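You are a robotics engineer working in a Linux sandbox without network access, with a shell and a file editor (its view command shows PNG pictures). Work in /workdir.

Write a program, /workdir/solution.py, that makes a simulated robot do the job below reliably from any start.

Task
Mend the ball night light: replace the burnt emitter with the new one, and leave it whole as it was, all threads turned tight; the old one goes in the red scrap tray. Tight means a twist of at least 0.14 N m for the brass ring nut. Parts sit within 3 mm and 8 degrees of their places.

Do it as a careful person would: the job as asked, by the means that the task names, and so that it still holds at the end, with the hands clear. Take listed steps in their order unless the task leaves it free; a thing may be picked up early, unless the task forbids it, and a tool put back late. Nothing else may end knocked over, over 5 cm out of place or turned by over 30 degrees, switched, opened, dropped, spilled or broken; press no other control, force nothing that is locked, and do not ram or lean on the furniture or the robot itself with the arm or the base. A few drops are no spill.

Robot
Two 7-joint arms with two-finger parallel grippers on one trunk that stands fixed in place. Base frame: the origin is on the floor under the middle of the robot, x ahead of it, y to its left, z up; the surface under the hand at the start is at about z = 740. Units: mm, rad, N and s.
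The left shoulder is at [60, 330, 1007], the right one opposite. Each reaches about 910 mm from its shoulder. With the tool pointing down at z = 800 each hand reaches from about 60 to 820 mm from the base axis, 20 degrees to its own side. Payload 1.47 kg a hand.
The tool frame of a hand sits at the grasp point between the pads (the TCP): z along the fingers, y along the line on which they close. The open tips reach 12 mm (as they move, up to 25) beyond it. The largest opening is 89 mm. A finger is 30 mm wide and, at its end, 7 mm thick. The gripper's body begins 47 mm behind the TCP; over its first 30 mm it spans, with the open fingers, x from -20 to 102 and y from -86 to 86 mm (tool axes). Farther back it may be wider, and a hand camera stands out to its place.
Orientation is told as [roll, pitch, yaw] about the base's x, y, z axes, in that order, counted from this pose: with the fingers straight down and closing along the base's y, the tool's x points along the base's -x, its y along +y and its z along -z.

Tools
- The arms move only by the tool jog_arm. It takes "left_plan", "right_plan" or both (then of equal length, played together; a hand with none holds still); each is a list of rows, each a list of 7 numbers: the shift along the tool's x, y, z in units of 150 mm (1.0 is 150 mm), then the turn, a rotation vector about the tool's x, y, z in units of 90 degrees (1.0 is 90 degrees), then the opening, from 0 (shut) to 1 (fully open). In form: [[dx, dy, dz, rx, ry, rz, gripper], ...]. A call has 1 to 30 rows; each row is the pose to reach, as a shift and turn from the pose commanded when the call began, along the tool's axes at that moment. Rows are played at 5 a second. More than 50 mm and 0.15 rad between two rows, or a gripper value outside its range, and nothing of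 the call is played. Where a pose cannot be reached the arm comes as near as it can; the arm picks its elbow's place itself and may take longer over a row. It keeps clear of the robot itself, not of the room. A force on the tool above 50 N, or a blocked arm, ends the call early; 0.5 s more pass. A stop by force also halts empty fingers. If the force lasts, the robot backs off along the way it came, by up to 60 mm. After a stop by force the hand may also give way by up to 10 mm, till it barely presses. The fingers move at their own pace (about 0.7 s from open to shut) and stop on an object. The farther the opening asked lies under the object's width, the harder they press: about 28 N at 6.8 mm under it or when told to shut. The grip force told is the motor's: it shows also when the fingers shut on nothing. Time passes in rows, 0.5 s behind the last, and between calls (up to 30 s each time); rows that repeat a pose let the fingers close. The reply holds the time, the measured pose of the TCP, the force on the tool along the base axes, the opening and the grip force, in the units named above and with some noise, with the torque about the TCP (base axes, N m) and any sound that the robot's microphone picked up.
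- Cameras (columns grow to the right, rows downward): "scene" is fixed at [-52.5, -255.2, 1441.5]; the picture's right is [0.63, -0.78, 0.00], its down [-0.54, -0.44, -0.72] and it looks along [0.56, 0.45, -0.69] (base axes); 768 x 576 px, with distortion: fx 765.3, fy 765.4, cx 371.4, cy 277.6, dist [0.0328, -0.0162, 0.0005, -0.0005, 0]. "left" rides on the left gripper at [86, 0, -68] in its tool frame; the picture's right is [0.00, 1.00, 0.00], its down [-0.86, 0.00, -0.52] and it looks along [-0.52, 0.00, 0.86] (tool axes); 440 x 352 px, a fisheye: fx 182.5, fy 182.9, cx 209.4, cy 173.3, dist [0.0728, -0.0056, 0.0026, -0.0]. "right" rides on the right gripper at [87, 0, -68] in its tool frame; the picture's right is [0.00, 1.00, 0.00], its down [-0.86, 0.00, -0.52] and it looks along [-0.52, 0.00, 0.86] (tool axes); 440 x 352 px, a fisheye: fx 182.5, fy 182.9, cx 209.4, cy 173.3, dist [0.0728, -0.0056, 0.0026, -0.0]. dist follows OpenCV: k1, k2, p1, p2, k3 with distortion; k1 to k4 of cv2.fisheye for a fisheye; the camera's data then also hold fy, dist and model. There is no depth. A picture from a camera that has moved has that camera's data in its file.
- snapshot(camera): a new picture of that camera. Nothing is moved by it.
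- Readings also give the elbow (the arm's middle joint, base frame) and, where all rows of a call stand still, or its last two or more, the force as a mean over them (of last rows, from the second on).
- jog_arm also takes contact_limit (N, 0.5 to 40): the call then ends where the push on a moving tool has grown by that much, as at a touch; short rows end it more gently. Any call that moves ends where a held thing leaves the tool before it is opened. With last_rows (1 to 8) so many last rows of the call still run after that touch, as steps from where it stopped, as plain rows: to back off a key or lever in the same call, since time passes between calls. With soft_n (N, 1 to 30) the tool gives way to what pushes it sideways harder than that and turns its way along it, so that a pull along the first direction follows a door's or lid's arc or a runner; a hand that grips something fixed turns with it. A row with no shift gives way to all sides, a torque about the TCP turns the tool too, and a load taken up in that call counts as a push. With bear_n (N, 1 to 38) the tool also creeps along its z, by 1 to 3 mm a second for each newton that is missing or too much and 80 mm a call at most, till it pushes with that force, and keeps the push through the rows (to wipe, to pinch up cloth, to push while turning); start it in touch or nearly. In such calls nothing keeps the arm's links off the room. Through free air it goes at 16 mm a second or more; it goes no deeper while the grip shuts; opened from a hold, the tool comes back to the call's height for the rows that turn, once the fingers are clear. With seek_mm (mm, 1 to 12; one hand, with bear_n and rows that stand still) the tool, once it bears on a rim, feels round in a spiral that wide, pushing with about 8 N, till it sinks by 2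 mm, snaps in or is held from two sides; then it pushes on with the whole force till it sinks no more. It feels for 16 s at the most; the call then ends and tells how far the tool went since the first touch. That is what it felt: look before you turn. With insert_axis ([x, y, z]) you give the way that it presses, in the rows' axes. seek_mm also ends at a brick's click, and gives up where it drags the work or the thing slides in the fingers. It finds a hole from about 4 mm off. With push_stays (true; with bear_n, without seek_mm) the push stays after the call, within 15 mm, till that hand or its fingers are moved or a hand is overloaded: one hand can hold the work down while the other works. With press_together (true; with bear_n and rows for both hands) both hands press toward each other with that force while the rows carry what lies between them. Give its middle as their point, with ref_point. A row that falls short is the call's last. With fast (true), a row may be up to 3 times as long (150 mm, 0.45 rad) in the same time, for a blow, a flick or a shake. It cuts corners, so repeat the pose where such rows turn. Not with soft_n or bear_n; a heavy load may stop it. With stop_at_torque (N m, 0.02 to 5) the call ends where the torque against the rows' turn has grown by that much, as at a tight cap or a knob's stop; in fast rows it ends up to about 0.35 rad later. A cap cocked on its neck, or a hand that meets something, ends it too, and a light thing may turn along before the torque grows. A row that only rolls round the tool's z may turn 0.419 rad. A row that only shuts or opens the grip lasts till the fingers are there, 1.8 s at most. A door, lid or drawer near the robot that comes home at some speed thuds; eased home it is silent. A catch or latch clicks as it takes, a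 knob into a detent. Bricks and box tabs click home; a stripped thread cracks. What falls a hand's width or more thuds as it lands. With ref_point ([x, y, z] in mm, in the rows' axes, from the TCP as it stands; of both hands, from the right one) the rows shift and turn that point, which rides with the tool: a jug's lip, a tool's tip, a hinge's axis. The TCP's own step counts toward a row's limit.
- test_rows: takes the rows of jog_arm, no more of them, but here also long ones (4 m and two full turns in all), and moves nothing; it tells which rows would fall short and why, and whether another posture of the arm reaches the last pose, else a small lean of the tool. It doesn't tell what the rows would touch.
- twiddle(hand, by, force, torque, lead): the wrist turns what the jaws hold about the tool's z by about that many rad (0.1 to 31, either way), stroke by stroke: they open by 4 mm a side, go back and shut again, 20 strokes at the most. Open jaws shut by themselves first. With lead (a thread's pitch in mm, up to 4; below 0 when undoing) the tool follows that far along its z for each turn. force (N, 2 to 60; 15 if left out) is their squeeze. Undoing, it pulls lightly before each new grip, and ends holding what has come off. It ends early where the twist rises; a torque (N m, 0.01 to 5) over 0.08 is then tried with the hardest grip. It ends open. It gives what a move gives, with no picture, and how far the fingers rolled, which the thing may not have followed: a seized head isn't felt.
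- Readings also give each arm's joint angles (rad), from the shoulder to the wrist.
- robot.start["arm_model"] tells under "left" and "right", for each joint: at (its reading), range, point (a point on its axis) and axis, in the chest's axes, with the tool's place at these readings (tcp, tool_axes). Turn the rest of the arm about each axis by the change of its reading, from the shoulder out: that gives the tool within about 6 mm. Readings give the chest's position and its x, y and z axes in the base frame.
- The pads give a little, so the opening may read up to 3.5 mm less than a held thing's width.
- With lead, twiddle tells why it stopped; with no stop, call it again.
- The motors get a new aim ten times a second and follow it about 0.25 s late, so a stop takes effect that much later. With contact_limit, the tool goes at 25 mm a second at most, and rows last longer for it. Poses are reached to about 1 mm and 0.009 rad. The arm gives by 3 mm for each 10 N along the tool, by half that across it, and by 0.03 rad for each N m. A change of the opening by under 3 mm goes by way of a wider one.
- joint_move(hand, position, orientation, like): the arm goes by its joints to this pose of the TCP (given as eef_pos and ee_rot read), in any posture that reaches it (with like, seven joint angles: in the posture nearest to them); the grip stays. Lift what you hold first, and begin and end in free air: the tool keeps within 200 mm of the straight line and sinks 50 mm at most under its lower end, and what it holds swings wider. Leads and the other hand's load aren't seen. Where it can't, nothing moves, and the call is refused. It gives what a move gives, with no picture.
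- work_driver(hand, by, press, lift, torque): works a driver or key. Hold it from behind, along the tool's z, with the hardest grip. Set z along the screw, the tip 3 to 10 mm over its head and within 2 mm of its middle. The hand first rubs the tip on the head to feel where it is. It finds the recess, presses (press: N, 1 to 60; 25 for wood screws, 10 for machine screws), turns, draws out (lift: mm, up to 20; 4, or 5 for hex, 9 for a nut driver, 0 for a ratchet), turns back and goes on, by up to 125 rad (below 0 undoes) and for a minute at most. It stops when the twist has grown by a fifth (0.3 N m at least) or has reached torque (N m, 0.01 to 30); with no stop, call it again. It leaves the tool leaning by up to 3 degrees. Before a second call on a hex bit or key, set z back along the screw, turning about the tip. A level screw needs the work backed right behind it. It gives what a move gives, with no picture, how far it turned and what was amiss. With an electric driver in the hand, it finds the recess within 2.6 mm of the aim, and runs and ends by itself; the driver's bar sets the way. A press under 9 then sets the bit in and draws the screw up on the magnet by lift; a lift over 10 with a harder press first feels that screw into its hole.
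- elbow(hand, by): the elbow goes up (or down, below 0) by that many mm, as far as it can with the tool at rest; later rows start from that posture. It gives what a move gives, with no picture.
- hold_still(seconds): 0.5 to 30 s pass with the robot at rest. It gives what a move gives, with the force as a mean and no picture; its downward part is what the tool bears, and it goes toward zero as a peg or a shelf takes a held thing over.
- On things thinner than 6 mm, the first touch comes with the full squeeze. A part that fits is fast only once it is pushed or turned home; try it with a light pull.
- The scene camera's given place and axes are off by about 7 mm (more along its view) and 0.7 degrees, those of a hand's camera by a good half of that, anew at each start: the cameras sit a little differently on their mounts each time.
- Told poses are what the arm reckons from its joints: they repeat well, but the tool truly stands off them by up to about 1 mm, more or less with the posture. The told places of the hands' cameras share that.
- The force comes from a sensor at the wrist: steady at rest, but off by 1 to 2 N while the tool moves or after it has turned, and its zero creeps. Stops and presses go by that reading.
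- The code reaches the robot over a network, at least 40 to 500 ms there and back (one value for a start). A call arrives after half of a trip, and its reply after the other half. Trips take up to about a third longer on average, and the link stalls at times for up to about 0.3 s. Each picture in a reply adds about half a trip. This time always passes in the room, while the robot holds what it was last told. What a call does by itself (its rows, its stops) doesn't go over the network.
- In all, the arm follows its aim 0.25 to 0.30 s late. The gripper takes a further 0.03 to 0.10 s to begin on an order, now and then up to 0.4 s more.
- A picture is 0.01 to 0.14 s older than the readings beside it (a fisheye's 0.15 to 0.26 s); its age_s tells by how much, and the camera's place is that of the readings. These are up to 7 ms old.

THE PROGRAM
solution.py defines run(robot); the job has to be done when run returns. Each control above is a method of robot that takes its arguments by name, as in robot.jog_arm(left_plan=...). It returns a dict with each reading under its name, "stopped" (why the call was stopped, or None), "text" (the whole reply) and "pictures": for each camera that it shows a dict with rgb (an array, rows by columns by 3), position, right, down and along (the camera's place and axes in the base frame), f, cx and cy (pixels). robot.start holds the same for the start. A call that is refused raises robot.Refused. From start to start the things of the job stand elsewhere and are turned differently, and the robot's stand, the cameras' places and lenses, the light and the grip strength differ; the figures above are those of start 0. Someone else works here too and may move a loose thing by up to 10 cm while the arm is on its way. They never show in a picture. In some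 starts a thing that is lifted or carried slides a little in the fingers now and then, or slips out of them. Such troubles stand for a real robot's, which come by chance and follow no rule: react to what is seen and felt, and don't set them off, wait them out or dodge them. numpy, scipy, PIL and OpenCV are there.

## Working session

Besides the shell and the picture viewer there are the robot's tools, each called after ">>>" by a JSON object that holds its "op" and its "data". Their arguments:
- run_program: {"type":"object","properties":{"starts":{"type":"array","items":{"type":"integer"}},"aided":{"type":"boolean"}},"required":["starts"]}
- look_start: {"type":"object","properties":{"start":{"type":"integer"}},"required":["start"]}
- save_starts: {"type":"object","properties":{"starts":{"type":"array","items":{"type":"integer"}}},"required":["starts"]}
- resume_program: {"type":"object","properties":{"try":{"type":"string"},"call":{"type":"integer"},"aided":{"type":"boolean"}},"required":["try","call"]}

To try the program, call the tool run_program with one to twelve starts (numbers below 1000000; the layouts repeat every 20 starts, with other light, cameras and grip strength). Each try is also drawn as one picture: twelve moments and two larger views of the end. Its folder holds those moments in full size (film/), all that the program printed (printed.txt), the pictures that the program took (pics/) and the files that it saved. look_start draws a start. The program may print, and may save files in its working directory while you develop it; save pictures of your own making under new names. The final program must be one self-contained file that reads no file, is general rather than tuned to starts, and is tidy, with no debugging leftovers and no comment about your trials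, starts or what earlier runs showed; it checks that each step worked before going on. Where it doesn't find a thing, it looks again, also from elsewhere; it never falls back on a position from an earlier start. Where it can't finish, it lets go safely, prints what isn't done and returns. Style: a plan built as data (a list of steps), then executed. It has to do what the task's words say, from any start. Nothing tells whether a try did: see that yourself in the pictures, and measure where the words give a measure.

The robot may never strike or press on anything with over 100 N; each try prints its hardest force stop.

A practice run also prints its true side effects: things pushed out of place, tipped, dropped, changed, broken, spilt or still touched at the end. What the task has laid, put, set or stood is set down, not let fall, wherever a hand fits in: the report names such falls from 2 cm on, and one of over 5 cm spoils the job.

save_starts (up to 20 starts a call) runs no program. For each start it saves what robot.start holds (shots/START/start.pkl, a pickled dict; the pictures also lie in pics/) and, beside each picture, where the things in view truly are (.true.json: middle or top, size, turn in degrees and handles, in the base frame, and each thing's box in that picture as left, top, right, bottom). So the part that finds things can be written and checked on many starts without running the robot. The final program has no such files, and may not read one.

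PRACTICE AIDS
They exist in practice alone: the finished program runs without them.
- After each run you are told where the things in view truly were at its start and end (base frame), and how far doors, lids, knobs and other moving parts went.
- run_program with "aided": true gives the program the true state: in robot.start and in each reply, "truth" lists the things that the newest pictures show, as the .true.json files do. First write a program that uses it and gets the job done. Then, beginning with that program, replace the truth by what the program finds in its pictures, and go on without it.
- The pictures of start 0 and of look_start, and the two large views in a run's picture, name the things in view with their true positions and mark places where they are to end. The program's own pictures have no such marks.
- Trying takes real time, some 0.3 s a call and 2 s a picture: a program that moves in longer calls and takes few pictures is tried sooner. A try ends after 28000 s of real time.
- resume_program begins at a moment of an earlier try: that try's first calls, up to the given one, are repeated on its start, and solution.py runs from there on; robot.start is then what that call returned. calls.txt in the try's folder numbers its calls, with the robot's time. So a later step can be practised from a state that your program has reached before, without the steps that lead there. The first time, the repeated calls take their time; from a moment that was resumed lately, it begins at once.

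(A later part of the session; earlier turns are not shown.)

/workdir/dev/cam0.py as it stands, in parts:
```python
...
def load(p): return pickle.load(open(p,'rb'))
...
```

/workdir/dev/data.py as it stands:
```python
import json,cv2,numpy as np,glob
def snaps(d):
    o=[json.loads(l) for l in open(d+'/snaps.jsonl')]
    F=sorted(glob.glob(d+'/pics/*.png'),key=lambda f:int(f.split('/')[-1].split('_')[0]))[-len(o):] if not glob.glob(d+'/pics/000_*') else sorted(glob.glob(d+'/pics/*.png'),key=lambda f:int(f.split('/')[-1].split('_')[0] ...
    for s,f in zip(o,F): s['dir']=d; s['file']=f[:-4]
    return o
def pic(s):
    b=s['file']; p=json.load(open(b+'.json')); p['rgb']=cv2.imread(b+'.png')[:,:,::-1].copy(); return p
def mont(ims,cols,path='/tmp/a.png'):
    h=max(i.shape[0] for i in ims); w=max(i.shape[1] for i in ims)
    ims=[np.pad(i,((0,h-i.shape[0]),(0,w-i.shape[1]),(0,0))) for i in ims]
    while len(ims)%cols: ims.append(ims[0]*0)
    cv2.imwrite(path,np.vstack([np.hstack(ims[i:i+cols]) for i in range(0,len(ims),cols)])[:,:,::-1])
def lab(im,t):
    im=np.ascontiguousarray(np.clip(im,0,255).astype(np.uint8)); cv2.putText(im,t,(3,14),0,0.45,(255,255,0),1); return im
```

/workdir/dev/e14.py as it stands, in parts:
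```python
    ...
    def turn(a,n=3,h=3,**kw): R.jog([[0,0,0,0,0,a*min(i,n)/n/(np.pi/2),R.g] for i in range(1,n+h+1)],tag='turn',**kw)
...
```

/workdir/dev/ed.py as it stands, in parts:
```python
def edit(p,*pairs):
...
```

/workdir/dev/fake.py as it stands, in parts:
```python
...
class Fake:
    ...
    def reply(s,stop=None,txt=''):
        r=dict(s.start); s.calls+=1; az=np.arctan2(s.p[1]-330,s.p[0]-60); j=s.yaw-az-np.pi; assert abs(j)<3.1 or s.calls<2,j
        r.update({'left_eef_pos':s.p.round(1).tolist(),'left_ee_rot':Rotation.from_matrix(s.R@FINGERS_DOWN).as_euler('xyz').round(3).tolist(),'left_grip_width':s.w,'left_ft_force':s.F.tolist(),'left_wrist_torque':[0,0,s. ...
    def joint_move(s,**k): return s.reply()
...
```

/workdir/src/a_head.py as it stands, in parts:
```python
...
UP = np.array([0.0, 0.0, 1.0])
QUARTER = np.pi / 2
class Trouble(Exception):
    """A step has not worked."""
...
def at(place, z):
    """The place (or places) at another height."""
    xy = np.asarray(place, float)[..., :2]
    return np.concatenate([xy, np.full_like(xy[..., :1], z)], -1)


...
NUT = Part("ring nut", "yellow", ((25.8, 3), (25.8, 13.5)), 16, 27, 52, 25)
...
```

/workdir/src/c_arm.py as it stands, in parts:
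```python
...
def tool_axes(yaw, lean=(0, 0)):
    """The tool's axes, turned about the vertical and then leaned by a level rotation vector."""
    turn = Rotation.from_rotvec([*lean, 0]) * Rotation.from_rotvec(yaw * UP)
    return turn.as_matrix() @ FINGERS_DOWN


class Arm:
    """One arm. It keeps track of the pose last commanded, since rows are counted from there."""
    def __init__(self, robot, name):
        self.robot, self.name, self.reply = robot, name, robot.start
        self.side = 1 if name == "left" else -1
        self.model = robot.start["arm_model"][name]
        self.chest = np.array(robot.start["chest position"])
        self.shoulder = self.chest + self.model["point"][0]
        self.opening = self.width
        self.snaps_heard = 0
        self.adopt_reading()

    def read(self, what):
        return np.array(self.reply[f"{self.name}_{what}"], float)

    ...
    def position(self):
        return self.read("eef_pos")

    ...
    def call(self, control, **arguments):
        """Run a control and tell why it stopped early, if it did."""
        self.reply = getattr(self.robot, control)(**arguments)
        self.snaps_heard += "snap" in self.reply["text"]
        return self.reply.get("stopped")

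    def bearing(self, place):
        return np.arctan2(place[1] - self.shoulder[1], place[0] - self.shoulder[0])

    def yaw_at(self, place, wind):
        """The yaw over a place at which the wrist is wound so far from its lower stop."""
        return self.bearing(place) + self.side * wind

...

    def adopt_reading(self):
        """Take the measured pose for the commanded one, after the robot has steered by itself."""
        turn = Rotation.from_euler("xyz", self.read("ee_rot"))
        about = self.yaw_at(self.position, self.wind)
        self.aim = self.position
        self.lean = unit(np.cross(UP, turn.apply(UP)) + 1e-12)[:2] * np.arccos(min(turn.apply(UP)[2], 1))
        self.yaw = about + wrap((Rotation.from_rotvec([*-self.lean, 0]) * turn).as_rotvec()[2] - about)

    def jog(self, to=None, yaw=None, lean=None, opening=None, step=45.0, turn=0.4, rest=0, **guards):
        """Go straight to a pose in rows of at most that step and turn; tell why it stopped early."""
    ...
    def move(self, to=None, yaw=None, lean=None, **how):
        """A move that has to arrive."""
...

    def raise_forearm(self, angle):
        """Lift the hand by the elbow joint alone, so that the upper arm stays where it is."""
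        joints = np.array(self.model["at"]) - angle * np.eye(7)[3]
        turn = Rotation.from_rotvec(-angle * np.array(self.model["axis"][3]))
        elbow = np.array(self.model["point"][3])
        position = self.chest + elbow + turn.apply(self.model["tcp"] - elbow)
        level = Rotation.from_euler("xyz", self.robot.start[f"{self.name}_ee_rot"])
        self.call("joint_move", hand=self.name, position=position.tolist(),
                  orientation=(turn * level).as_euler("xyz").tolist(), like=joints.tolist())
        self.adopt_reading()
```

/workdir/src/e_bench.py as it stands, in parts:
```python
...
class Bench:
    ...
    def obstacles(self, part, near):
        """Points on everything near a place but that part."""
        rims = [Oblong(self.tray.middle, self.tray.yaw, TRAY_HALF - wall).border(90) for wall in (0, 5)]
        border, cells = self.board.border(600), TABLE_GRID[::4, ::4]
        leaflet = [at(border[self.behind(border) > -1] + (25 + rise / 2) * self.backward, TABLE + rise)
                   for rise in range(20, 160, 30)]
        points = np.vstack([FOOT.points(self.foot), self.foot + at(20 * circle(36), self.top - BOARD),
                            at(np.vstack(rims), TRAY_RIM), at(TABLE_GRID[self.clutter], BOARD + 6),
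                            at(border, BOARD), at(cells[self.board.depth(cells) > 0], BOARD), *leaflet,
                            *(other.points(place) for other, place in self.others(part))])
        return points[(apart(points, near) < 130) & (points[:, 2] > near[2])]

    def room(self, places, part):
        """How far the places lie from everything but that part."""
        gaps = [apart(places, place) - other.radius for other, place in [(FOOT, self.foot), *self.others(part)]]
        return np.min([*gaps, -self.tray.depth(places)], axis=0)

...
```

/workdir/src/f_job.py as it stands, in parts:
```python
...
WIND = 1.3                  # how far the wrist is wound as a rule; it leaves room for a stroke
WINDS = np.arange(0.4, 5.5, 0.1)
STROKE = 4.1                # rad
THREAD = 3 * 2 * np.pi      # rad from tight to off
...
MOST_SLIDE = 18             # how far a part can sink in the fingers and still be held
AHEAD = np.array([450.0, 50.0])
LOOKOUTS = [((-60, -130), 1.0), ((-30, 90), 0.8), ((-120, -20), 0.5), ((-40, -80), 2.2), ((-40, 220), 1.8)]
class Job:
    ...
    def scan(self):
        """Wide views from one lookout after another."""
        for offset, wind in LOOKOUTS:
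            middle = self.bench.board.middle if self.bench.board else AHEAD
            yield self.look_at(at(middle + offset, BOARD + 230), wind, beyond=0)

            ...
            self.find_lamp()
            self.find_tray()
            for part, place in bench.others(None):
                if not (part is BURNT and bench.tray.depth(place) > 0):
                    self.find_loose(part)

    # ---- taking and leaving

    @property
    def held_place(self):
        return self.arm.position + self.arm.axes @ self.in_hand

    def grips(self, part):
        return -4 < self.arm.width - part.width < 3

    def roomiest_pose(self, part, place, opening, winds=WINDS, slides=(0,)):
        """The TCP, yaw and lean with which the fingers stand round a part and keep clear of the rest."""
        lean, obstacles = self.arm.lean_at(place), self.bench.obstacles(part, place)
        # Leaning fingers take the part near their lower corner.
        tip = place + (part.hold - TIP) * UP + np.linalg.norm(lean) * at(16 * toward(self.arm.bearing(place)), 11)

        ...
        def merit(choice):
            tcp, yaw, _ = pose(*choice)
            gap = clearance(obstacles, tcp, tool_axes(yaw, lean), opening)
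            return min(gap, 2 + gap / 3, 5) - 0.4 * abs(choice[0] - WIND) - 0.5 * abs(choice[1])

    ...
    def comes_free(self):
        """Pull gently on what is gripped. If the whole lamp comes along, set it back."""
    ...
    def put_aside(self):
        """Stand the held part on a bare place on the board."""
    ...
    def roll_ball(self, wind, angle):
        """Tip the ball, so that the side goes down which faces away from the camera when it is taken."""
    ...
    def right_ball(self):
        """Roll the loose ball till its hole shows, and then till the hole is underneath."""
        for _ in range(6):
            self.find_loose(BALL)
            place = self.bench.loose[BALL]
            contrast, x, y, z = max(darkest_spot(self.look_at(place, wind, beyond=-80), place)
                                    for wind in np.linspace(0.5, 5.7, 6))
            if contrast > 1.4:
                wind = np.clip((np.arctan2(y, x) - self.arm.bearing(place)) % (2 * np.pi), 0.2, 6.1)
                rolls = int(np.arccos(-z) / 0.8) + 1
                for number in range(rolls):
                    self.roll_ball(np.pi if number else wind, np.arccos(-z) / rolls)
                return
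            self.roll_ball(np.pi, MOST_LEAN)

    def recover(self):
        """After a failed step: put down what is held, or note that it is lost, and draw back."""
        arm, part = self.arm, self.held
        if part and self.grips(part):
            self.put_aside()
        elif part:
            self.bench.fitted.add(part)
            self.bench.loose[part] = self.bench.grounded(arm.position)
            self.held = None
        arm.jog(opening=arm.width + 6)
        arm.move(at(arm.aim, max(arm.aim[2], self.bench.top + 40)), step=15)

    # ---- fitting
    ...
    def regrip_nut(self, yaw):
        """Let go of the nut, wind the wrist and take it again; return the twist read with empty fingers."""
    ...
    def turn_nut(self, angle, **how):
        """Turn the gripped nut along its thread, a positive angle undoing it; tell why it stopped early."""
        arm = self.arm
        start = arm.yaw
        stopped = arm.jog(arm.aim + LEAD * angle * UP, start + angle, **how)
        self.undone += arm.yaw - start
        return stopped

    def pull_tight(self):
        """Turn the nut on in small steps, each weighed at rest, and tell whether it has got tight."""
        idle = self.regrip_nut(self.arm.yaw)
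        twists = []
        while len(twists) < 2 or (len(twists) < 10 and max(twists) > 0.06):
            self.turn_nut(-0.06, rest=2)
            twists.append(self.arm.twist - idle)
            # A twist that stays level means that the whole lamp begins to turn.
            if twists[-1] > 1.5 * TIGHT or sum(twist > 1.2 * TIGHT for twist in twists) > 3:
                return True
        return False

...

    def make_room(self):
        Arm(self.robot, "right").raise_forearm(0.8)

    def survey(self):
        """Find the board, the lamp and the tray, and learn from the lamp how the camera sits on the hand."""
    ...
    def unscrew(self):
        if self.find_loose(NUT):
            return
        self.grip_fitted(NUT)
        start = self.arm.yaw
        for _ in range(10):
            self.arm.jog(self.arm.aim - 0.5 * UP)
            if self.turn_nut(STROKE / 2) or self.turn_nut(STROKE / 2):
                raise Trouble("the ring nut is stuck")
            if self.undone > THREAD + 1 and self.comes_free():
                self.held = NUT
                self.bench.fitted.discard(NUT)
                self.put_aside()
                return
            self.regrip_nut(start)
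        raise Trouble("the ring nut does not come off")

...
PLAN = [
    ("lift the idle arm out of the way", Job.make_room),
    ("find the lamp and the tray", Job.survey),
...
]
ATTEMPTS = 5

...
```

```bash
cd /workdir && cat src/y_log.py src/z_tail.py dev/fake.py dev/mk.sh dev/res.py dev/ed.py dev/lg.sh dev/f.sh dev/kin.py
```

```text
import json, traceback, time
class Spy:
    """dev only: logs every call"""
    def __init__(s, robot):
        s.r = robot; s.start = robot.start; s.Refused = robot.Refused; s.k = 0; s.T = {}; s.last = robot.start
        s.f = open('log.txt', 'w'); s.j = open('snaps.jsonl', 'w'); s.upd(robot.start); s.tag = ''; s.extra = {}
    def say(s, *a): print(*a, file=s.f, flush=True)
    def upd(s, r):
        t = r.get('truth') or []
        if isinstance(t, dict): t = t.get('things', [])
        s.seen = {}
        for x in t:
            if 'centre' in x:
                n = x['name'].split()[-1] if 'emitter' not in x['name'] else x['name'].split()[0]
                v = [*x['centre'], x['yaw'], x['tilt'], x['foot_top_z'][0]]
                if s.T.get(n) != v and s.k: s.say('      T', n, *[int(q) for q in v])
                s.T[n] = v; s.seen[n] = v
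    def __getattr__(s, f):
        def call(**kw):
            import sys
            fr = sys._getframe(1); st = []
            while fr and len(st) < 14 and fr.f_code.co_name != 'run': st.append(fr.f_code.co_name); fr = fr.f_back
            st = '/'.join(x for x in st[::-1] if x not in ('call', 'jog', 'execute', 'attempt', 'att', 'g', 'move', 'look', '<genexpr>', '<listcomp>'))
            try: r = getattr(s.r, f)(**kw)
            except Exception as e: s.k += 1; s.say(s.k, f, 'REFUSED', e); raise
            s.k += 1
            if f == 'snapshot':
                s.say(s.k, 'snap', s.tag, st); s.upd(r); n = kw['camera']
                print(json.dumps({'k': s.k, 'cam': n, 'tag': s.tag or st, 'tcp': list(s.last.get(n + '_eef_pos', [])), 'rot': list(s.last.get(n + '_ee_rot', [])), 'w': s.last.get(n + '_grip_width'), 'T': s.T, 'seen': list(s.seen), **s.extra}), file=s.j, flush=True); s.tag = ''
            elif f != 'test_rows':
                n = kw.get('hand') or ('left' if 'left_plan' in kw else 'right'); s.last = r
                ex = [l[:110] for l in r['text'].split('\n') if l and not l.startswith(('left', 'right', 'chest', 'clock'))]
                o = {k: (round(v, 2) if isinstance(v, float) else v) for k, v in kw.items() if 'plan' not in k and k not in ('hand', 'position', 'orientation', 'like')}
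                c = lambda v: ','.join('%g' % x for x in v)
                s.say(s.k, st, '' if f == 'jog_arm' else f, n[0], 't%g' % r['clock'], c(r[n + '_eef_pos']), 'r', c(r[n + '_ee_rot']), 'F', c(r[n + '_ft_force']), 'Tz', r[n + '_wrist_torque'][2], 'w', r[n + '_grip_width'], 'g', r[n + '_grasp_force'], 'j7 %.1f' % r[n + '_joint angles'][6], o or '', ex or '')
            else: s.say(s.k, 'test', r['text'][:200])
            return r
        return call


import pickle, zlib, base64
_run = run
def run(robot):
    import builtins
    S = Spy(robot); G = globals(); np.set_printoptions(precision=1, suppress=True, linewidth=200)
    def show(v):
        if isinstance(v, Part): return v.name.split()[0]
        if isinstance(v, (complex, np.complexfloating)): return '%.1fdeg|%.2f' % (np.degrees(np.angle(v)) / 4, abs(v))
        if isinstance(v, (float, np.floating)): return '%.2f' % v
        if isinstance(v, (tuple, list)): return ' '.join(show(x) for x in v[:7])
        if isinstance(v, np.ndarray): return str(v) if v.size < 10 and v.ndim < 2 else '%dx%s' % (len(v), (100 * v.mean(0)).astype(int)) if v.ndim == 2 and v.shape[1] == 3 and len(v) else ''
        if isinstance(v, Oblong): return '%s %.0f %s' % (v.middle, np.degrees(v.yaw), v.half)
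        return str(v) if v is None or isinstance(v, (bool, np.bool_, int, str)) else ''
    def logged(f):
        def g(*a, **k):
            r = f(*a, **k); S.say('    #', f.__name__, show(a[:3]), '->', show(r)); return r
        return g
    for n in LOGGED:
        if '.' in n: c, m = n.split('.'); setattr(G[c], m, logged(getattr(G[c], m)))
        else: G[n] = logged(G[n])
    _look = Job.look
    def look(self): S.extra = {'mount': list(self.mount)}; return _look(self)
    Job.look = look
    _att = attempt
    def att(job, words, *a):
        S.say('##', words); b = job.bench
        pickle.dump({'k': S.k, 'words': words, 'job': {k: v for k, v in job.__dict__.items() if k in ('mount', 'told_mount', 'undone')},
            'board': b.board and b.board.__dict__, 'tray': b.tray and b.tray.__dict__, 'foot': b.foot, 'clutter': b.clutter, 'fitted': [p.name for p in b.fitted], 'loose': {p.name: v for p, v in b.loose.items()},
            'start': {'arm_model': S.start['arm_model'], 'pictures': {'left': {k: v for k, v in S.start['pictures']['left'].items() if k != 'rgb'}}}}, open('state_%03d.pkl' % S.k, 'wb'))
        return _att(job, words, *a)
    G['attempt'] = att
    def pr(*a, **k):
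        if k: return builtins.print(*a, **k)
        S.say('## !!', *a); builtins.print(str(a[0])[:90])
    G['print'] = pr
    try:
        if 'STATE' in G:
            st = pickle.loads(zlib.decompress(base64.b64decode(G['STATE']))); P = {p.name: p for p in G.values() if isinstance(p, Part)}
            S.start = {**robot.start, **st['start']}; S.k = st['k']
            if 'left_eef_pos' not in S.start: S.start.update({k: v for k, v in S.hold_still(seconds=0.5).items() if k != 'pictures'})
            job = Job(S); job.__dict__.update(st['job']); b = job.bench
            b.board, b.tray, b.foot, b.clutter = Oblong(**st['board']), Oblong(**st['tray']), st['foot'], st['clutter']
            b.fitted = {P[n] for n in st['fitted']}; b.loose = {P[n]: v for n, v in st['loose'].items()}
            if 'experiment' in G: G['experiment'](job, S)
            else:
                for step in PLAN[[s[0] for s in PLAN].index(st['words']):][:G['STEPS']]:
                    if not att(job, *step): break
        else: _run(S)
    except Exception: S.say(traceback.format_exc()); builtins.print(traceback.format_exc()[-200:])
    S.snapshot(camera='left'); S.snapshot(camera='scene')
LOGGED = ['fit_place', 'find_spots', 'tray_in', 'fit_mount', 'post_turn', 'socket_turn', 'shows_dome', 'darkest_spot', 'Job.roomiest_pose', 'Arm.touch_down']
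"""toy kinematic robot + renderer for logic tests: python dev/fake.py LAYOUT SEED PTROUBLE"""
import sys,os,pickle,json,glob,copy,numpy as np,cv2
cv2.setNumThreads(1)
G={}; exec(compile(open('/workdir/solution.py').read(),'solution.py','exec'),G); globals().update({k:v for k,v in G.items() if k[0]!='_' and k!='print'})
NOCL=np.zeros(TABLE_GRID.shape[:2],bool)
class Fake:
    class Refused(Exception): pass
    def __init__(s,n,seed,pt):
        s.start=pickle.load(open(f'/workdir/shots/{n}/start.pkl','rb')); s.start.pop('truth',None); s.rng=np.random.default_rng(seed); s.pt=pt; T={}; s.ev=[]
        for f in glob.glob(f'/workdir/shots/{n}/pics/*.true.json'):
            for t in json.load(open(f))['things']:
                if 'centre' in t: T[t['name'].split()[-1]]=(np.array(t['centre']),np.radians(t['yaw']))
        s.b=b=Bench(); b.board=Oblong(T['board'][0][:2],T['board'][1],BOARD_HALF); b.tray=Oblong(T['tray'][0][:2],T['tray'][1],TRAY_HALF); b.foot=at(T['foot'][0],BOARD); s.fy=T['foot'][1]
        s.P={p:b.seat(p) for p in b.fitted}; s.P[NEW]=b.grounded(T['emitter'][0]); s.ey=T['emitter'][1]; s.on=set(b.fitted)
        s.p=np.array(s.start['left_eef_pos']); s.R=tool_axes(0); s.yaw=2*np.pi*(s.start["left_joint angles"][6]>0); s.w=89; s.h=None; s.nut=0; s.t=0; s.F=np.zeros(3); s.Tz=0; s.calls=0; s.pics=0
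        c=s.start['pictures']['left']; s.cp=(np.array(c['position'])-s.p)@s.R; s.ca=np.array([c[k] for k in('right','down','along')])@s.R
    def reply(s,stop=None,txt=''):
        r=dict(s.start); s.calls+=1; az=np.arctan2(s.p[1]-330,s.p[0]-60); j=s.yaw-az-np.pi; assert abs(j)<3.1 or s.calls<2,j
        r.update({'left_eef_pos':s.p.round(1).tolist(),'left_ee_rot':Rotation.from_matrix(s.R@FINGERS_DOWN).as_euler('xyz').round(3).tolist(),'left_grip_width':s.w,'left_ft_force':s.F.tolist(),'left_wrist_torque':[0,0,s.Tz],'left_joint angles':[0]*6+[j],'stopped':stop,'text':txt+'\n'+(stop or ''),'clock':round(s.t),'pictures':{}}); return r
    def joint_move(s,**k): return s.reply()
    def hold_still(s,**k): return s.reply()
    def floor(s,p,q,push=False):
        if apart(q,s.b.foot)<2.5:
            z=BOARD+p.seat
            if p is NEW and p not in s.on and not(push and abs(wrap(s.ey-s.fy,QUARTER))<.1): z+=6
            if p is NUT: z+=LEAD*(np.clip(s.nut,0,THREAD) if p in s.on else THREAD)
            return z
        if apart(q,s.b.foot)<20: return BOARD+p.seat+8
        for o,r in s.P.items():
            if o is not p and o not in s.on and apart(q,r)<p.radius+o.radius-3: return r[2]+o.height
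        return s.b.grounded(q)[2]
    def blocked(s,p,R,push):
        if s.h:
            q=p+R@s.off
            if q[2]<s.floor(s.h,q,push)-.01: return True
        if p[2]>900: return False
        B=Bench(); B.__dict__.update(s.b.__dict__); B.fitted=set(); B.loose={}; B.clutter=NOCL; pts=B.obstacles(None,at(p,TABLE)); pts=[pts[apart(pts,s.b.foot)>30]]+[np.vstack([o.points(q),q+o.height*UP,q+[3,0,o.height-(o.height<16)*0],q+[0,3,o.height]]) for o,q in s.P.items() if o is not s.h]
        pts=np.vstack(pts); pts=pts[(apart(pts,p)<110)&(pts[:,2]>p[2]-36)]
        return len(pts) and clearance(pts,p,R,s.w+.2)<0
    def rnd(s,part,q,d):
        B=Bench(); B.__dict__.update(s.b.__dict__); B.loose={o:r for o,r in s.P.items() if o not in s.on}
        for _ in range(999):
            r=q+at(s.rng.uniform(0,d)*toward(s.rng.uniform(0,7)),0); d+=.1
            if B.room(r,part)>part.radius+12 and B.board.depth(r)>part.radius: return B.grounded(r)
    def drop(s,slip=False):
        p,q=s.h,s.P[s.h]; s.h=None
        if apart(q,s.b.foot)<2.5 and (not slip or (p not in(NEW,BALL,BURNT) and s.rng.random()<.6)):
            q[2]=s.floor(p,q)
            if p is NUT and p not in s.on: s.nut=THREAD
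            s.on.add(p)
        elif slip or apart(q,s.b.foot)<50: s.P[p]=s.rnd(p,q,40)
        else:
            if q[2]-s.b.grounded(q)[2]>15: s.ev.append('FALL '+p.name)
            s.P[p]=s.b.grounded(q)
    def jog_arm(s,left_plan,contact_limit=None,bear_n=None,stop_at_torque=None,**k):
        p0,R0=s.p.copy(),s.R.copy(); txt=''; assert len(left_plan)<=30; s.t+=.8; s.F=np.zeros(3); last=np.zeros(6)
        if s.rng.random()<s.pt:
            c=[o for o in s.P if o not in s.on and o is not s.h and o is not BURNT and(apart(s.P[o],s.p)>5 or s.p[2]>800)]
            if c: o=min(c,key=lambda o:apart(s.P[o],s.p)); s.P[o]=s.rnd(o,s.P[o],100); s.ev.append('move '+o.name)
        for row in left_plan:
            row=np.array(row); assert 0<=row[6]<=1 and np.linalg.norm(row[:3]-last[:3])*150<=50; last=row
            p=p0+R0@row[:3]*150; R=R0@Rotation.from_rotvec(row[3:6]*QUARTER).as_matrix(); s.t+=.2
            if bear_n:
                p=s.p.copy()
                while not s.blocked(p-.5*UP,R,bear_n>6): p-=.5*UP
            elif p[2]<s.p[2]-.6 and s.blocked(p,R,False):
                for i in range(99):
                    if not s.blocked(p,R,False): break
                    p=p+.5*UP
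                s.p=p
                if s.h: s.P[s.h]=p+R@s.off
                if not contact_limit: s.ev.append('HIT')
                return s.reply('touch')
            d=Rotation.from_matrix(R@s.R.T).as_rotvec()@-R[:,2]; s.yaw+=d; dp=p-s.p; s.p,s.R=p,R
            if s.h:
                h=s.h; q=s.P[h]=p+R@s.off
                if h is NEW: s.ey+=d
                if h is NUT and h in s.on:
                    s.nut=min(THREAD+.01,s.nut+d); s.Tz=-min(0,s.nut)*.55
                    if stop_at_torque and s.Tz>stop_at_torque: return s.reply('torque')
                    if s.nut<THREAD and apart(dp,(0,0))>2:
                        s.b.foot=s.b.foot+at(dp,0)
                        for o in s.on-{NUT}: s.P[o]=s.b.seat(o)
                if h in s.on and q[2]>s.floor(h,q)+3:
                    if h is NUT and s.nut<THREAD: s.F[2]=-9
                    else: s.on.discard(h)
                elif h in(NEW,BALL) and h not in s.on and bear_n and q[2]<BOARD+h.seat+1: s.on.add(h); txt='heard: snap'
                if h not in s.on and np.linalg.norm(dp)>2 and s.rng.random()<s.pt/2: s.ev.append('slip '+h.name); s.drop(True); s.w=row[6]*89; return s.reply('left the tool')
            w=row[6]*89
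            if s.h and w>s.h.width: s.drop(); s.Tz=0
            if not s.h:
                for o,q in sorted(s.P.items(),key=lambda e:-e[0].width):
                    l=(q-p)@R
                    if w<o.width<=s.w and abs(l[0])<15 and abs(l[1])<8 and abs(l[2]-o.hold)<6: s.h=o; s.off=l*[1,0,1]; s.w=o.width; break
                else: s.w=w
        return s.reply(None,txt)
    def snapshot(s,camera):
        r=s.reply(); s.pics+=1
        if camera!='left': return r
        c=dict(s.start['pictures']['left']); c['position']=(s.p+s.R@s.cp).tolist(); c['right'],c['down'],c['along']=(s.ca@s.R.T).tolist()
        v=View(c,s.p,s.R,s.w,np.r_[s.ca@s.cp+[1,-1,1],.003,-.002,.002,0]); im=np.full((704,880,3),(150,118,88),np.uint8)
        def poly(pts,col,hull=True):
            if hull and unit(pts.mean(0)-v.origin)@v.axes[2]<.2: return
            u=np.rint((v.project(pts)*2+.5).clip(-3000,3000)*16).astype(np.int32); cv2.fillPoly(im,[cv2.convexHull(u) if hull else u],col,cv2.LINE_8,4)
        b=s.b; poly(at(b.board.border(200),BOARD),(80,110,88),False); poly(np.vstack([at(b.tray.border(40),z) for z in(BOARD,TRAY_RIM)]),(150,48,40)); poly(FOOT.points(b.foot),(50,55,76)); poly(np.vstack([b.foot+at(20*circle(30),z) for z in(15,36)]),(150,143,136))
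        poly(np.vstack([b.foot+at(8.5*toward(s.fy+np.arange(.5,4)*QUARTER),z) for z in(40,44)]),(220,210,200))
        for o,q in sorted(s.P.items(),key=lambda e:e[1][2]+e[0].height):
            poly(o.points(q),(150,120,50) if o is NUT else (130,124,118) if o is REFLECTOR else (200,190,181))
            if o in(NEW,BURNT):
                poly(q+at(4*circle(20),12),(200,160,60) if o is NEW else (40,38,36))
                for k in range(4): poly(q+at(8.3*toward(s.ey+k*QUARTER)+circle(9),10),(30,30,30))
        im=cv2.resize(im,(440,352),interpolation=cv2.INTER_AREA); im[cv2.dilate(v.free,np.ones((5,5)))==0]=15
        c['rgb']=(im+s.rng.normal(0,1.5,im.shape)).clip(0,255).astype(np.uint8); r['pictures']={'left':c}; return r
if __name__=='__main__':
    n,seed,pt=int(sys.argv[1]),int(sys.argv[2]),float(sys.argv[3]); d=f'/tmp/fk{n}_{seed}'; os.makedirs(d,exist_ok=True); os.chdir(d)
    F=Fake(n,seed,pt); out=sys.stdout; sys.stdout=open('printed.txt','w'); G['run'](F); sys.stdout.close(); sys.stdout=out
    ok=F.on=={NEW,LENS,REFLECTOR,NUT,BALL} and F.nut<-.26 and F.b.tray.depth(F.P[BURNT])>5 and not F.h; L=open('printed.txt').read().strip().split('\n')
    print(n,seed,'OK' if ok else 'FAIL',round(F.t),F.calls,F.pics,len(L)-1,len(F.ev),[e for e in F.ev if e[0] in "HF"],"" if ok and "mended" in L[-1] else (F.ev[-3:],L[-3:-1]))
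#!/bin/bash
cd /workdir; if [ "$1" = final ]; then cat src/[a-x]_*.py > solution.py; else cat src/[a-z]_*.py $2 > solution.py; fi; python -m pyflakes solution.py 2>/dev/null; python -c "exec(open('solution.py').read())"; wc -l solution.py
"""python dev/res.py RUN_DIR WORDS_PREFIX [exp.py | nsteps] -> dev build that resumes at that step"""
import sys,glob,pickle,zlib,base64,os
sts=[pickle.load(open(f,'rb')) for f in sorted(glob.glob(sys.argv[1]+'/state_*.pkl'))]
st=[s for s in sts if s['words'].startswith(sys.argv[2])][0]; a=sys.argv[3] if len(sys.argv)>3 else '99'
open('/tmp/state.py','w').write('\nSTATE=%r\n'%base64.b64encode(zlib.compress(pickle.dumps(st)))+('STEPS=%s\n'%a if a.isdigit() else open(a).read()))
os.system('dev/mk.sh dev /tmp/state.py'); print('call',st['k'])
def edit(p,*pairs):
    p='/workdir/src/'+p; s=open(p).read()
    for a,b in pairs:
        if isinstance(a,tuple):
            i=s.index(a[0]); j=s.index(a[1],i); s=s[:i]+b+s[j:]
        else:
            assert s.count(a)==1,(a,s.count(a)); s=s.replace(a,b)
    open(p,'w').write(s)
#!/bin/bash
# compact log view: results, stops, guards
grep -E "^      T|\['|#" $1/log.txt | sed -E "s/ r -?[0-9.,-]+ F/ F/; s/ j7 [-0-9.]+//; s/^ +//; s/stopped in row [0-9]+ .left hand.: (the )?//; s/force on the tool changed by as much as was asked.*/TOUCH/; s/; the commanded.*//; s/\{.*\}//; s/ +/ /g; s/\[ /[/g; s/ \]/]/g; s/fit_place/fit/" | cut -c1-170 | awk '/^T/{printf " |%s",substr($0,2); next} {printf "\n%s",$0}'
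echo
#!/bin/bash
sed -E 's/ r [-0-9.]+,[-0-9.]+,([-0-9.]+)/ y\1/; s/ j7 [-0-9.]+//; s/ l t[0-9.]+//; s/[a-z_]+\///g; s/\{.*\}//; s/stopped in row/STOP/; s/ \(left hand\): (the )?/ /; s/ +/ /g' | cut -c1-${1:-115}
from ev import *
from scipy.optimize import minimize
s=pickle.load(open('/workdir/shots/12/start.pkl','rb')); M={k:np.array(v) for k,v in s['arm_model']['left'].items()}
def fk(q):
    R=np.eye(3); t=np.zeros(3)
    for a,p,d in zip(M['axis'],M['point'],q-M['at']):
        r=Rotation.from_rotvec(unit(a)*d).as_matrix(); t=t+R@(p-r@p); R=R@r
    return R@M['tcp']+t+[0,0,1007], R@FINGERS_DOWN
if __name__=='__main__':
    print(M['range'].T, M['point'])
    for z in (775,810,850,890,980):
        o=[]
        for th in (0,.1,.2,.3,.5,.6):
            ax=np.array([np.sin(th),0,-np.cos(th)])
            r=minimize(lambda q:-fk(q)[0][0]/100,np.array([0,.6,0,2.4,0,1.2,0]),bounds=M['range'],constraints=[{'type':'eq','fun':lambda q:np.r_[(fk(q)[0][1:]-[330,z])/100,(fk(q)[1][:,2]-ax)[:2]]}],method='SLSQP')
            o.append(round(-100*r.fun-60))
        print(z,o,r.x)
```

```bash
cd /workdir && cat > /tmp/q.py <<'E'
import pickle,numpy as np
np.set_printoptions(precision=2,suppress=True,linewidth=200)
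for n in range(20):
    s=pickle.load(open(f'shots/{n}/start.pkl','rb'))
    print(n,np.array(s['left_eef_pos']).round(),np.array(s['left_joint angles']),np.array(s['left_elbow']).round(),'|',np.array(s['right_eef_pos']).round())
E
python /tmp/q.py; ls runs | tail -5; ls runs/*024* | head -20; cat dev/ev.py | head -30
```

```text
0 [ 529.  359. 1016.] [-1.53  0.53  1.75  1.9  -0.54  1.38 -2.79] [ 117.  469. 1264.] | [ 449. -111. 1035.]
1 [ 442.  300. 1012.] [ 1.27 -0.63 -0.95  2.2  -0.52  1.37 -2.6 ] [  57.  485. 1261.] | [ 364. -143. 1080.]
2 [ 427.  425. 1034.] [-0.67 -0.36  0.35  2.19  0.13  1.3   2.77] [  25.  280. 1298.] | [ 390.  -39. 1048.]
3 [ 353.  300. 1101.] [ 0.93 -0.75 -0.52  2.18 -0.34  1.64 -2.63] [ -19.  480. 1252.] | [ 453.  -97. 1012.]
4 [ 559.  350. 1021.] [ 1.85 -0.78 -1.42  1.75 -0.77  1.55 -2.63] [ 166.  508. 1220.] | [ 376. -108. 1072.]
5 [ 400.  233. 1102.] [ 1.05 -0.52 -0.57  2.05 -0.27  1.54 -2.59] [  32.  437. 1283.] | [ 454.  -88. 1046.]
6 [ 429.  176. 1004.] [ 1.02 -0.31 -0.55  2.2  -0.17  1.21 -2.6 ] [  59.  383. 1300.] | [ 424. -185. 1019.]
7 [ 388.  253. 1051.] [ 1.09 -0.64 -0.64  2.24 -0.37  1.45 -2.54] [  22.  471. 1267.] | [ 379.  -97. 1097.]
8 [ 355.  166. 1098.] [ 1.14 -0.54 -0.46  2.1  -0.23  1.53 -2.39] [  35.  440. 1283.] | [ 436. -154. 1068.]
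9 [ 429.  318. 1017.] [ 1.06 -0.59 -0.83  2.24 -0.43  1.35 -2.71] [  29.  465. 1270.] | [ 376. -108. 1093.]
10 [ 376.  271. 1076.] [ 1.13 -0.73 -0.64  2.2  -0.41  1.56 -2.52] [  18.  492. 1253.] | [ 441. -139. 1039.]
11 [ 401.  231. 1096.] [ 0.63 -0.43 -0.27  2.07 -0.11  1.49 -2.75] [   6.  386. 1294.] | [ 446. -121. 1000.]
12 [ 431.  168. 1076.] [ 1.03 -0.29 -0.53  1.99 -0.15  1.42 -2.6 ] [  61.  379. 1301.] | [ 440. -143. 1027.]
13 [ 450.  370. 1006.] [ 1.07 -0.57 -0.97  2.2  -0.47  1.32 -2.83] [  35.  467. 1270.] | [ 385.  -70. 1084.]
14 [ 349.  178. 1101.] [ 1.   -0.55 -0.37  2.12 -0.19  1.54 -2.45] [  15.  435. 1282.] | [ 458. -226.  992.]
15 [ 374.  272. 1070.] [ 1.15 -0.75 -0.65  2.22 -0.42  1.56 -2.5 ] [  19.  498. 1250.] | [ 445. -126. 1041.]
16 [ 357.  162. 1100.] [ 1.06 -0.51 -0.4   2.09 -0.19  1.52 -2.42] [  29.  428. 1286.] | [ 384.  -75. 1079.]
17 [ 402.  230. 1034.] [ 1.35 -0.68 -0.81  2.23 -0.47  1.43 -2.4 ] [  63.  489. 1258.] | [ 443. -132. 1024.]
18 [ 399.  235. 1052.] [ 1.43 -0.74 -0.82  2.18 -0.52  1.52 -2.35] [  74.  505. 1247.] | [ 380.  -94. 1087.]
19 [ 404.  226. 1033.] [ 1.33 -0.64 -0.8   2.22 -0.45  1.42 -2.42] [  62.  480. 1264.] | [ 496.  -95. 1032.]
024_start53
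024_start54
024_start56
024_start59
025_start54
runs/024_start32:
calls.txt
film
film.png
log.txt
pics
printed.txt
snaps.jsonl
solution.py
state_000.pkl
state_001.pkl
state_013.pkl
state_028.pkl
state_041.pkl
state_048.pkl
state_094.pkl
state_107.pkl
state_120.pkl
state_136.pkl
state_168.pkl
import sys,os,pickle,time; sys.path.insert(0,'/workdir/dev')
from data import *
exec(''.join(open(f).read() for f in sorted(glob.glob('/workdir/src/[a-x]_*.py'))))
np.set_printoptions(precision=2,suppress=True,linewidth=220)
PART={'foot':FOOT,'burnt':BURNT,'new':NEW,'lens':LENS,'reflector':REFLECTOR,'nut':NUT,'ball':BALL}
def mk(s,m): 
    v=View(pic(s),np.array(s['tcp']),Rotation.from_euler('xyz',s['rot']).as_matrix()@FINGERS_DOWN,s['w'],m); v.s=s; return v
def told(s):
    p=pic(s); return np.r_[np.array([p['right'],p['down'],p['along']])@(np.array(p['position'])-s['tcp']),0,0,0,0]
def mount(d,redo=False):
    f=d+'/mount.pkl'
    if redo or not os.path.exists(f):
        S=snaps(d); m0=told(S[0]); V=[mk(s,m0) for s in S[:6]]; t=S[3]['T']['foot']
        m,foot=fit_mount(V,m0,np.array([t[0]+3,t[1]-3,748.])); pickle.dump((m,foot[:2]-t[:2]),open(f,'wb'))
    return pickle.load(open(f,'rb'))
def crop(v,c,half,k=3,clouds=(),pts=None,t=''):
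    u=v.project(np.array(c,float)); A=np.array([[k,0,half-k*u[0]],[0,k,half-k*u[1]]]); im=cv2.warpAffine(v.rgb*(0.6+0.4*v.free[...,None]),A,(2*half,2*half),flags=cv2.INTER_CUBIC)
    im=lab(255*(im.clip(0)/max(100,np.percentile(im,99)))**0.8,t)
    for cl in clouds:
        for q in v.project(Outline(v,cl).trace(40)[0]): cv2.circle(im,tuple(np.rint(A@[*q,1]).astype(int).tolist()),1,(255,0,0),-1)
    return im
```

```bash
cd /workdir && cat dev/e30.py; cat runs/025_start54/printed.txt | cut -c1-200 | tail -30; tail -5 runs/025_start54/log.txt | cut -c1-250
```

```text
KEY = {FOOT: 'foot', BURNT: 'burnt', NEW: 'new', LENS: 'lens', REFLECTOR: 'reflector', NUT: 'nut', BALL: 'ball'}
def run(robot):
    S = Spy(robot)
    try: go(S)
    except Exception: S.say(traceback.format_exc()); print(traceback.format_exc()[-200:]); S.snapshot(camera='left'); S.snapshot(camera='scene')
def go(S):
    L, R = Arm(S, 'left'), Arm(S, 'right'); T = S.T
    def snap(tag): S.tag = tag; S.snapshot(camera='left')
    def mv(p, z, wind=None, yaw=None, **kw): L.move(at(p, z), L.yaw_at(p, wind) if wind is not None else yaw, lean=(0, 0), **kw)
    def xy(p): return np.array(T[KEY[p]][:2], float)
    def over(p, z, wind, off, tag):
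        y = L.yaw_at(p, wind); mv(p + off * toward(y), z, yaw=y, opening=89, rest=1); snap(tag)
    R.raise_forearm(0.8); S.say('elbow', S.start['right_elbow'], R.read('elbow'))
    b = np.array(T['board'][:2]); f = xy(FOOT)
    mv(b + [-60, -130], 980, 1.0, rest=1); snap('s0')
    mv(b + [-30, 90], 980, 0.8, rest=1); snap('s1'); f = xy(FOOT)
    over(f, 900, 0.9, 60, 'c0'); f = xy(FOOT)
    for i, w in enumerate([1.0, 3.0, 5.0]): mv(f, 875, w, rest=1); snap('c%d' % (i + 1))
    mv(f, 875, 1.3)
    a = np.radians(T['board'][3] + 90); ex, ey = toward(a), toward(a + QUARTER)
    G = np.array([b + i * ex + j * ey for i in range(-80, 81, 10) for j in range(-240, 241, 10)])
    taken = []
    def spot():
        ok = (apart(G, xy(FOOT)) > 118) & (apart(G, xy(NEW)) > 80) & (apart(G, T['tray'][:2]) > 110) & (apart(G, b + 47 * ex + 171 * ey) > 50) & (apart(G, L.shoulder) > 300) & (apart(G, L.shoulder) < 650)
        for q in taken: ok &= apart(G, q) > 75
        q = G[ok][apart(G[ok], f).argmin()]; taken.append(q); return q
    fitted = {BURNT, LENS, REFLECTOR, NUT, BALL}
    def top(): return max([792] + [BOARD + p.seat + p.height for p in fitted])
    held = [None]
    def pick(p, on, wind=1.3, yaw=None):
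        n = KEY[p] + ('_lamp' if on else '_board')
        L.move(at(L.aim, max(L.aim[2], top() + 35))); q = xy(FOOT if on else p)
        mv(q, top() + 35, wind, yaw, opening=p.width + 20, rest=1); snap(n + '_hover')
        if KEY[p] not in S.seen: S.snapshot(camera='scene')
        q2 = xy(FOOT if on else p)
        if apart(q, q2) > 3: S.say('MOVED'); mv(q2, top() + 35, wind, yaw, rest=1); snap(n + '_hover')
        z = BOARD + p.seat if on else max(740, T[KEY[p]][5])
        mv(q2, z + p.hold, step=15, rest=1); L.jog(opening=p.width - 8); snap(n + '_grip'); held[0] = p; fitted.discard(p)
    def lift(p):
        L.move(L.aim + 10 * UP, step=3); L.move(at(L.aim, top() + 8 + p.hold), step=15, rest=1); snap(KEY[p] + '_lift')
    def put(p, q, z, wind=1.3, yaw=None):
        mv(q, L.aim[2], wind, yaw, rest=1); snap(KEY[p] + '_carry')
        mv(q, z + p.hold + 12, step=10, rest=1); snap(KEY[p] + '_low')
        L.jog(at(L.aim, z + p.hold - 4), step=1.5, contact_limit=2)
    def release(p):
        L.jog(opening=p.width + 18); snap(KEY[p] + '_rel'); held[0] = None; L.move(at(L.aim, top() + 35), lean=(0, 0), step=20, rest=1); snap(KEY[p] + '_left')
    for p in (BALL, NUT, REFLECTOR, LENS, BURNT):
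        pick(p, True, 1.2)
        if p is NUT:
            y0 = L.yaw
            for k in range(5):
                if k: L.jog(opening=62); L.jog(L.aim + 0.5 * UP, yaw=y0 + 3.9); L.move(yaw=y0); L.jog(opening=44)
                L.jog(L.aim - 0.5 * UP)
                for j in range(2): L.jog(L.aim + 2.05 * 1.5 / 6.283 * UP, L.yaw + 2.05)
                snap('undo')
        lift(p)
        if p is BURNT: put(p, np.array(T['tray'][:2]), 752)
        else: put(p, spot(), BOARD)
        release(p)
    f = xy(FOOT)
    mv(f, 830, 1.3, opening=89)
    for i, (w, off) in enumerate([(1.0, 35), (1.0, 80), (2.6, 80), (2.6, 35), (4.2, 60)]): over(f, 808, w, off, 'post%d' % i)
    for i, (w, off) in enumerate([(4.2, 70), (2.6, 80), (1.0, 80), (1.0, 45)]): over(xy(NEW), 808, w, off, 'new%d' % i)
    pick(NEW, False, 1.7); y0 = L.yaw; ey = np.radians(T['new'][3]); lift(NEW)
    y = y0 + np.radians(T['foot'][3]) - ey; y = L.yaw_at(f, 1.7) + wrap(y - L.yaw_at(f, 1.7), QUARTER)
    put(NEW, xy(FOOT), 786, None, y); snap('new_touch')
    L.jog(rest=9, bear_n=10); snap('new_bear')
    if L.position[2] > 817: L.jog(rest=9, bear_n=10, seek_mm=3); snap('new_seek')
    fitted.add(NEW); release(NEW)
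    for p in (LENS, REFLECTOR, NUT, BALL):
        over(xy(p), top() + 35, 1.3, 60, KEY[p] + '_over')
        pick(p, False); lift(p); put(p, xy(FOOT), BOARD + p.seat + (3 if p is NUT else 0))
        if p is NUT:
            L.jog(rest=7, bear_n=3); snap('nut_bear'); y0 = L.yaw
            for k in range(7):
                L.jog(opening=62); snap('do'); L.move(yaw=y0 + 4); L.jog(opening=44)
                if any(L.jog(L.aim - 2 * 1.5 / 6.283 * UP, yaw=L.yaw - 2, turn=0.14 if k < 4 else 0.07, stop_at_torque=0.1) for j in range(2)): break
            for k in range(8):
                L.jog(yaw=L.yaw - 0.06, rest=2)
                if abs(L.read('wrist_torque')[2]) > 0.21: break
        if p is BALL: snap('ball_touch'); L.jog(rest=9, bear_n=7); snap('ball_bear')
        fitted.add(p); release(p)
    L.move(L.aim + 60 * UP); snap('end'); print('done')
left joints allow a turn about the tool's z of: [1.396, -4.538]
chest position: [0.0, 0.0, 1007.2]
chest axes: [[1.0, 0.0, 0.0], [0.0, 1.0, 0.0], [0.0, 0.0, 1.0]]
17 snap  
18 snap  
```

```bash
cd /workdir && cat > /tmp/e.py <<'E'
exec(open('/workdir/dev/ed.py').read())
edit('c_arm.py',
("""            self.adopt_reading()
            if np.linalg.norm(self.aim - to) <= 2.5:
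""","""            self.adopt_reading()
            if np.linalg.norm(self.aim - to) <= 2.5 and np.linalg.norm([self.yaw - yaw, *self.lean - lean]) < 0.05:
"""),
(("    def raise_forearm(self, angle):","        self.adopt_reading()\n\n") if False else ("    def raise_forearm(self, angle):","        joints = np.array(self.model[\"at\"])"),
'''    def change_posture(self, position, turn, joints):
        self.call("joint_move", hand=self.name, position=position.tolist(),
                  orientation=turn.as_euler("xyz").tolist(), like=joints.tolist())
        self.adopt_reading()

    def square_up(self, position, wind):
        """Go to a position in the posture that leaves the shoulder's joints the most room."""
        joints = np.array([-self.bearing(position) - 0.4, 0.4, 0.5, 1.7, -0.2, 1.2, wind - np.pi])
        with suppress(self.robot.Refused):
            self.change_posture(position, Rotation.from_rotvec(self.yaw_at(position, wind) * UP), joints)

    def raise_forearm(self, angle):
        """Lift the hand by the elbow joint alone, so that the upper arm stays where it is."""
'''),
("""        self.call("joint_move", hand=self.name, position=position.tolist(),
                  orientation=(turn * level).as_euler("xyz").tolist(), like=joints.tolist())
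        self.adopt_reading()
""","""        self.change_posture(position, turn * level, joints)
"""),
("""    def adopt_reading(self):""","""    @property
    def cramped(self):
        return abs(self.read("joint angles")[:6:2]).max() > 2.6

    def adopt_reading(self):"""),
)
edit('f_job.py',
("AHEAD = np.array([450.0, 50.0])","AHEAD = np.array([450.0, 50.0, 1000.0])"),
("else AHEAD\n","else AHEAD[:2]\n"),
("""        arm.move(at(arm.aim, max(arm.aim[2], self.bench.top + 40)), step=15)
""","""        arm.jog(at(arm.aim, max(arm.aim[2], AHEAD[2] if arm.cramped else self.bench.top + 40)), step=15, rest=1)
        if arm.cramped and arm.position[2] > AHEAD[2] - 30:
            arm.square_up(AHEAD, WIND)
"""),
("""        Arm(self.robot, "right").raise_forearm(0.8)
""","""        Arm(self.robot, "right").raise_forearm(0.8)
        self.arm.square_up(AHEAD, WIND)
"""),
("""    ("lift the idle arm out of the way", Job.make_room),""","""    ("get the arms ready", Job.get_ready),"""),
("def make_room(self):","def get_ready(self):"),
("""                wind = np.clip((np.arctan2(y, x) - self.arm.bearing(place)) % (2 * np.pi), 0.2, 6.1)
""","""                wind = (np.arctan2(y, x) - self.arm.bearing(place)) % (2 * np.pi)
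                if not WINDS[0] < wind < WINDS[-1]:
                    self.roll_ball(QUARTER, 0)
                    wind = (wind + QUARTER) % (2 * np.pi)
"""),
("len(twists) < 10 and max(twists) > 0.06","len(twists) < 10 and max(twists[-2:]) > 0.06"),
(("""        for _ in range(10):
            self.arm.jog(self.arm.aim - 0.5 * UP)""","""        raise Trouble("the ring nut does not come off")"""),
"""        for stroke in range(10):
            if self.undone > THREAD + 1 and self.comes_free():
                self.held = NUT
                self.bench.fitted.discard(NUT)
                self.put_aside()
                return
            if stroke:
                self.regrip_nut(start)
            self.arm.jog(self.arm.aim - 0.5 * UP)
            if self.turn_nut(STROKE / 2) or self.turn_nut(STROKE / 2):
                raise Trouble("the ring nut is stuck")
"""),
("return min(gap, 2 + gap / 3, 5)","return min(3 * gap, 2 + gap / 3, 5)"),
("ATTEMPTS = 5","ATTEMPTS = 6"),
)
edit('e_bench.py',("TABLE_GRID[::4, ::4]","TABLE_GRID[::2, ::2]"))
edit('y_log.py',("'j7 %.1f' % r[n + '_joint angles'][6]","'j7', ','.join('%.1f' % q for q in r[n + '_joint angles'])"))
E
python /tmp/e.py && sed -i 's/j7 \[-0-9.\]+/j7 [-0-9.,]+/' dev/lg.sh dev/f.sh && python - <<'E'
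p='/workdir/dev/fake.py'; s=open(p).read()
s=s.replace("    def joint_move(s,**k): return s.reply()\n","""    def joint_move(s,hand,position,orientation,like):
        if hand=='left': s.p=np.array(position,float); s.R=tool_axes(orientation[2]); s.yaw=np.arctan2(s.p[1]-330,s.p[0]-60)+np.pi+like[6]
        return s.reply()
""").replace("s.calls<2,j","s.calls<3,j")
open(p,'w').write(s)
E
dev/mk.sh; export OMP_NUM_THREADS=1; time (seq 0 19 | xargs -P2 -I{} python dev/fake.py {} {} 0.012)
```

```text
1280 solution.py
1 1 OK 450 260 33 0 0 [] 
0 0 OK 498 304 55 1 5 [] 
3 3 OK 454 270 39 1 2 [] 
2 2 OK 547 355 70 4 7 [] 
5 5 OK 462 281 44 1 4 [] 
4 4 OK 548 340 64 2 6 [] 
6 6 OK 509 321 60 2 7 [] 
7 7 OK 524 319 58 2 4 [] 
8 8 OK 493 290 43 0 4 [] 
9 9 OK 480 289 47 2 3 [] 
11 11 OK 465 280 43 1 3 [] 
10 10 OK 568 339 62 4 8 [] 
12 12 OK 547 318 50 1 4 ['FALL burnt emitter'] 
13 13 OK 564 347 65 3 5 [] 
14 14 OK 518 303 45 1 5 [] 
15 15 OK 551 348 69 3 5 [] 
16 16 OK 451 266 36 0 2 [] 
17 17 OK 452 272 40 1 2 [] 
18 18 OK 458 269 37 0 2 [] 
19 19 OK 495 298 49 1 3 [] 
real	1m23.934s
user	2m35.094s
sys	0m3.637s
```

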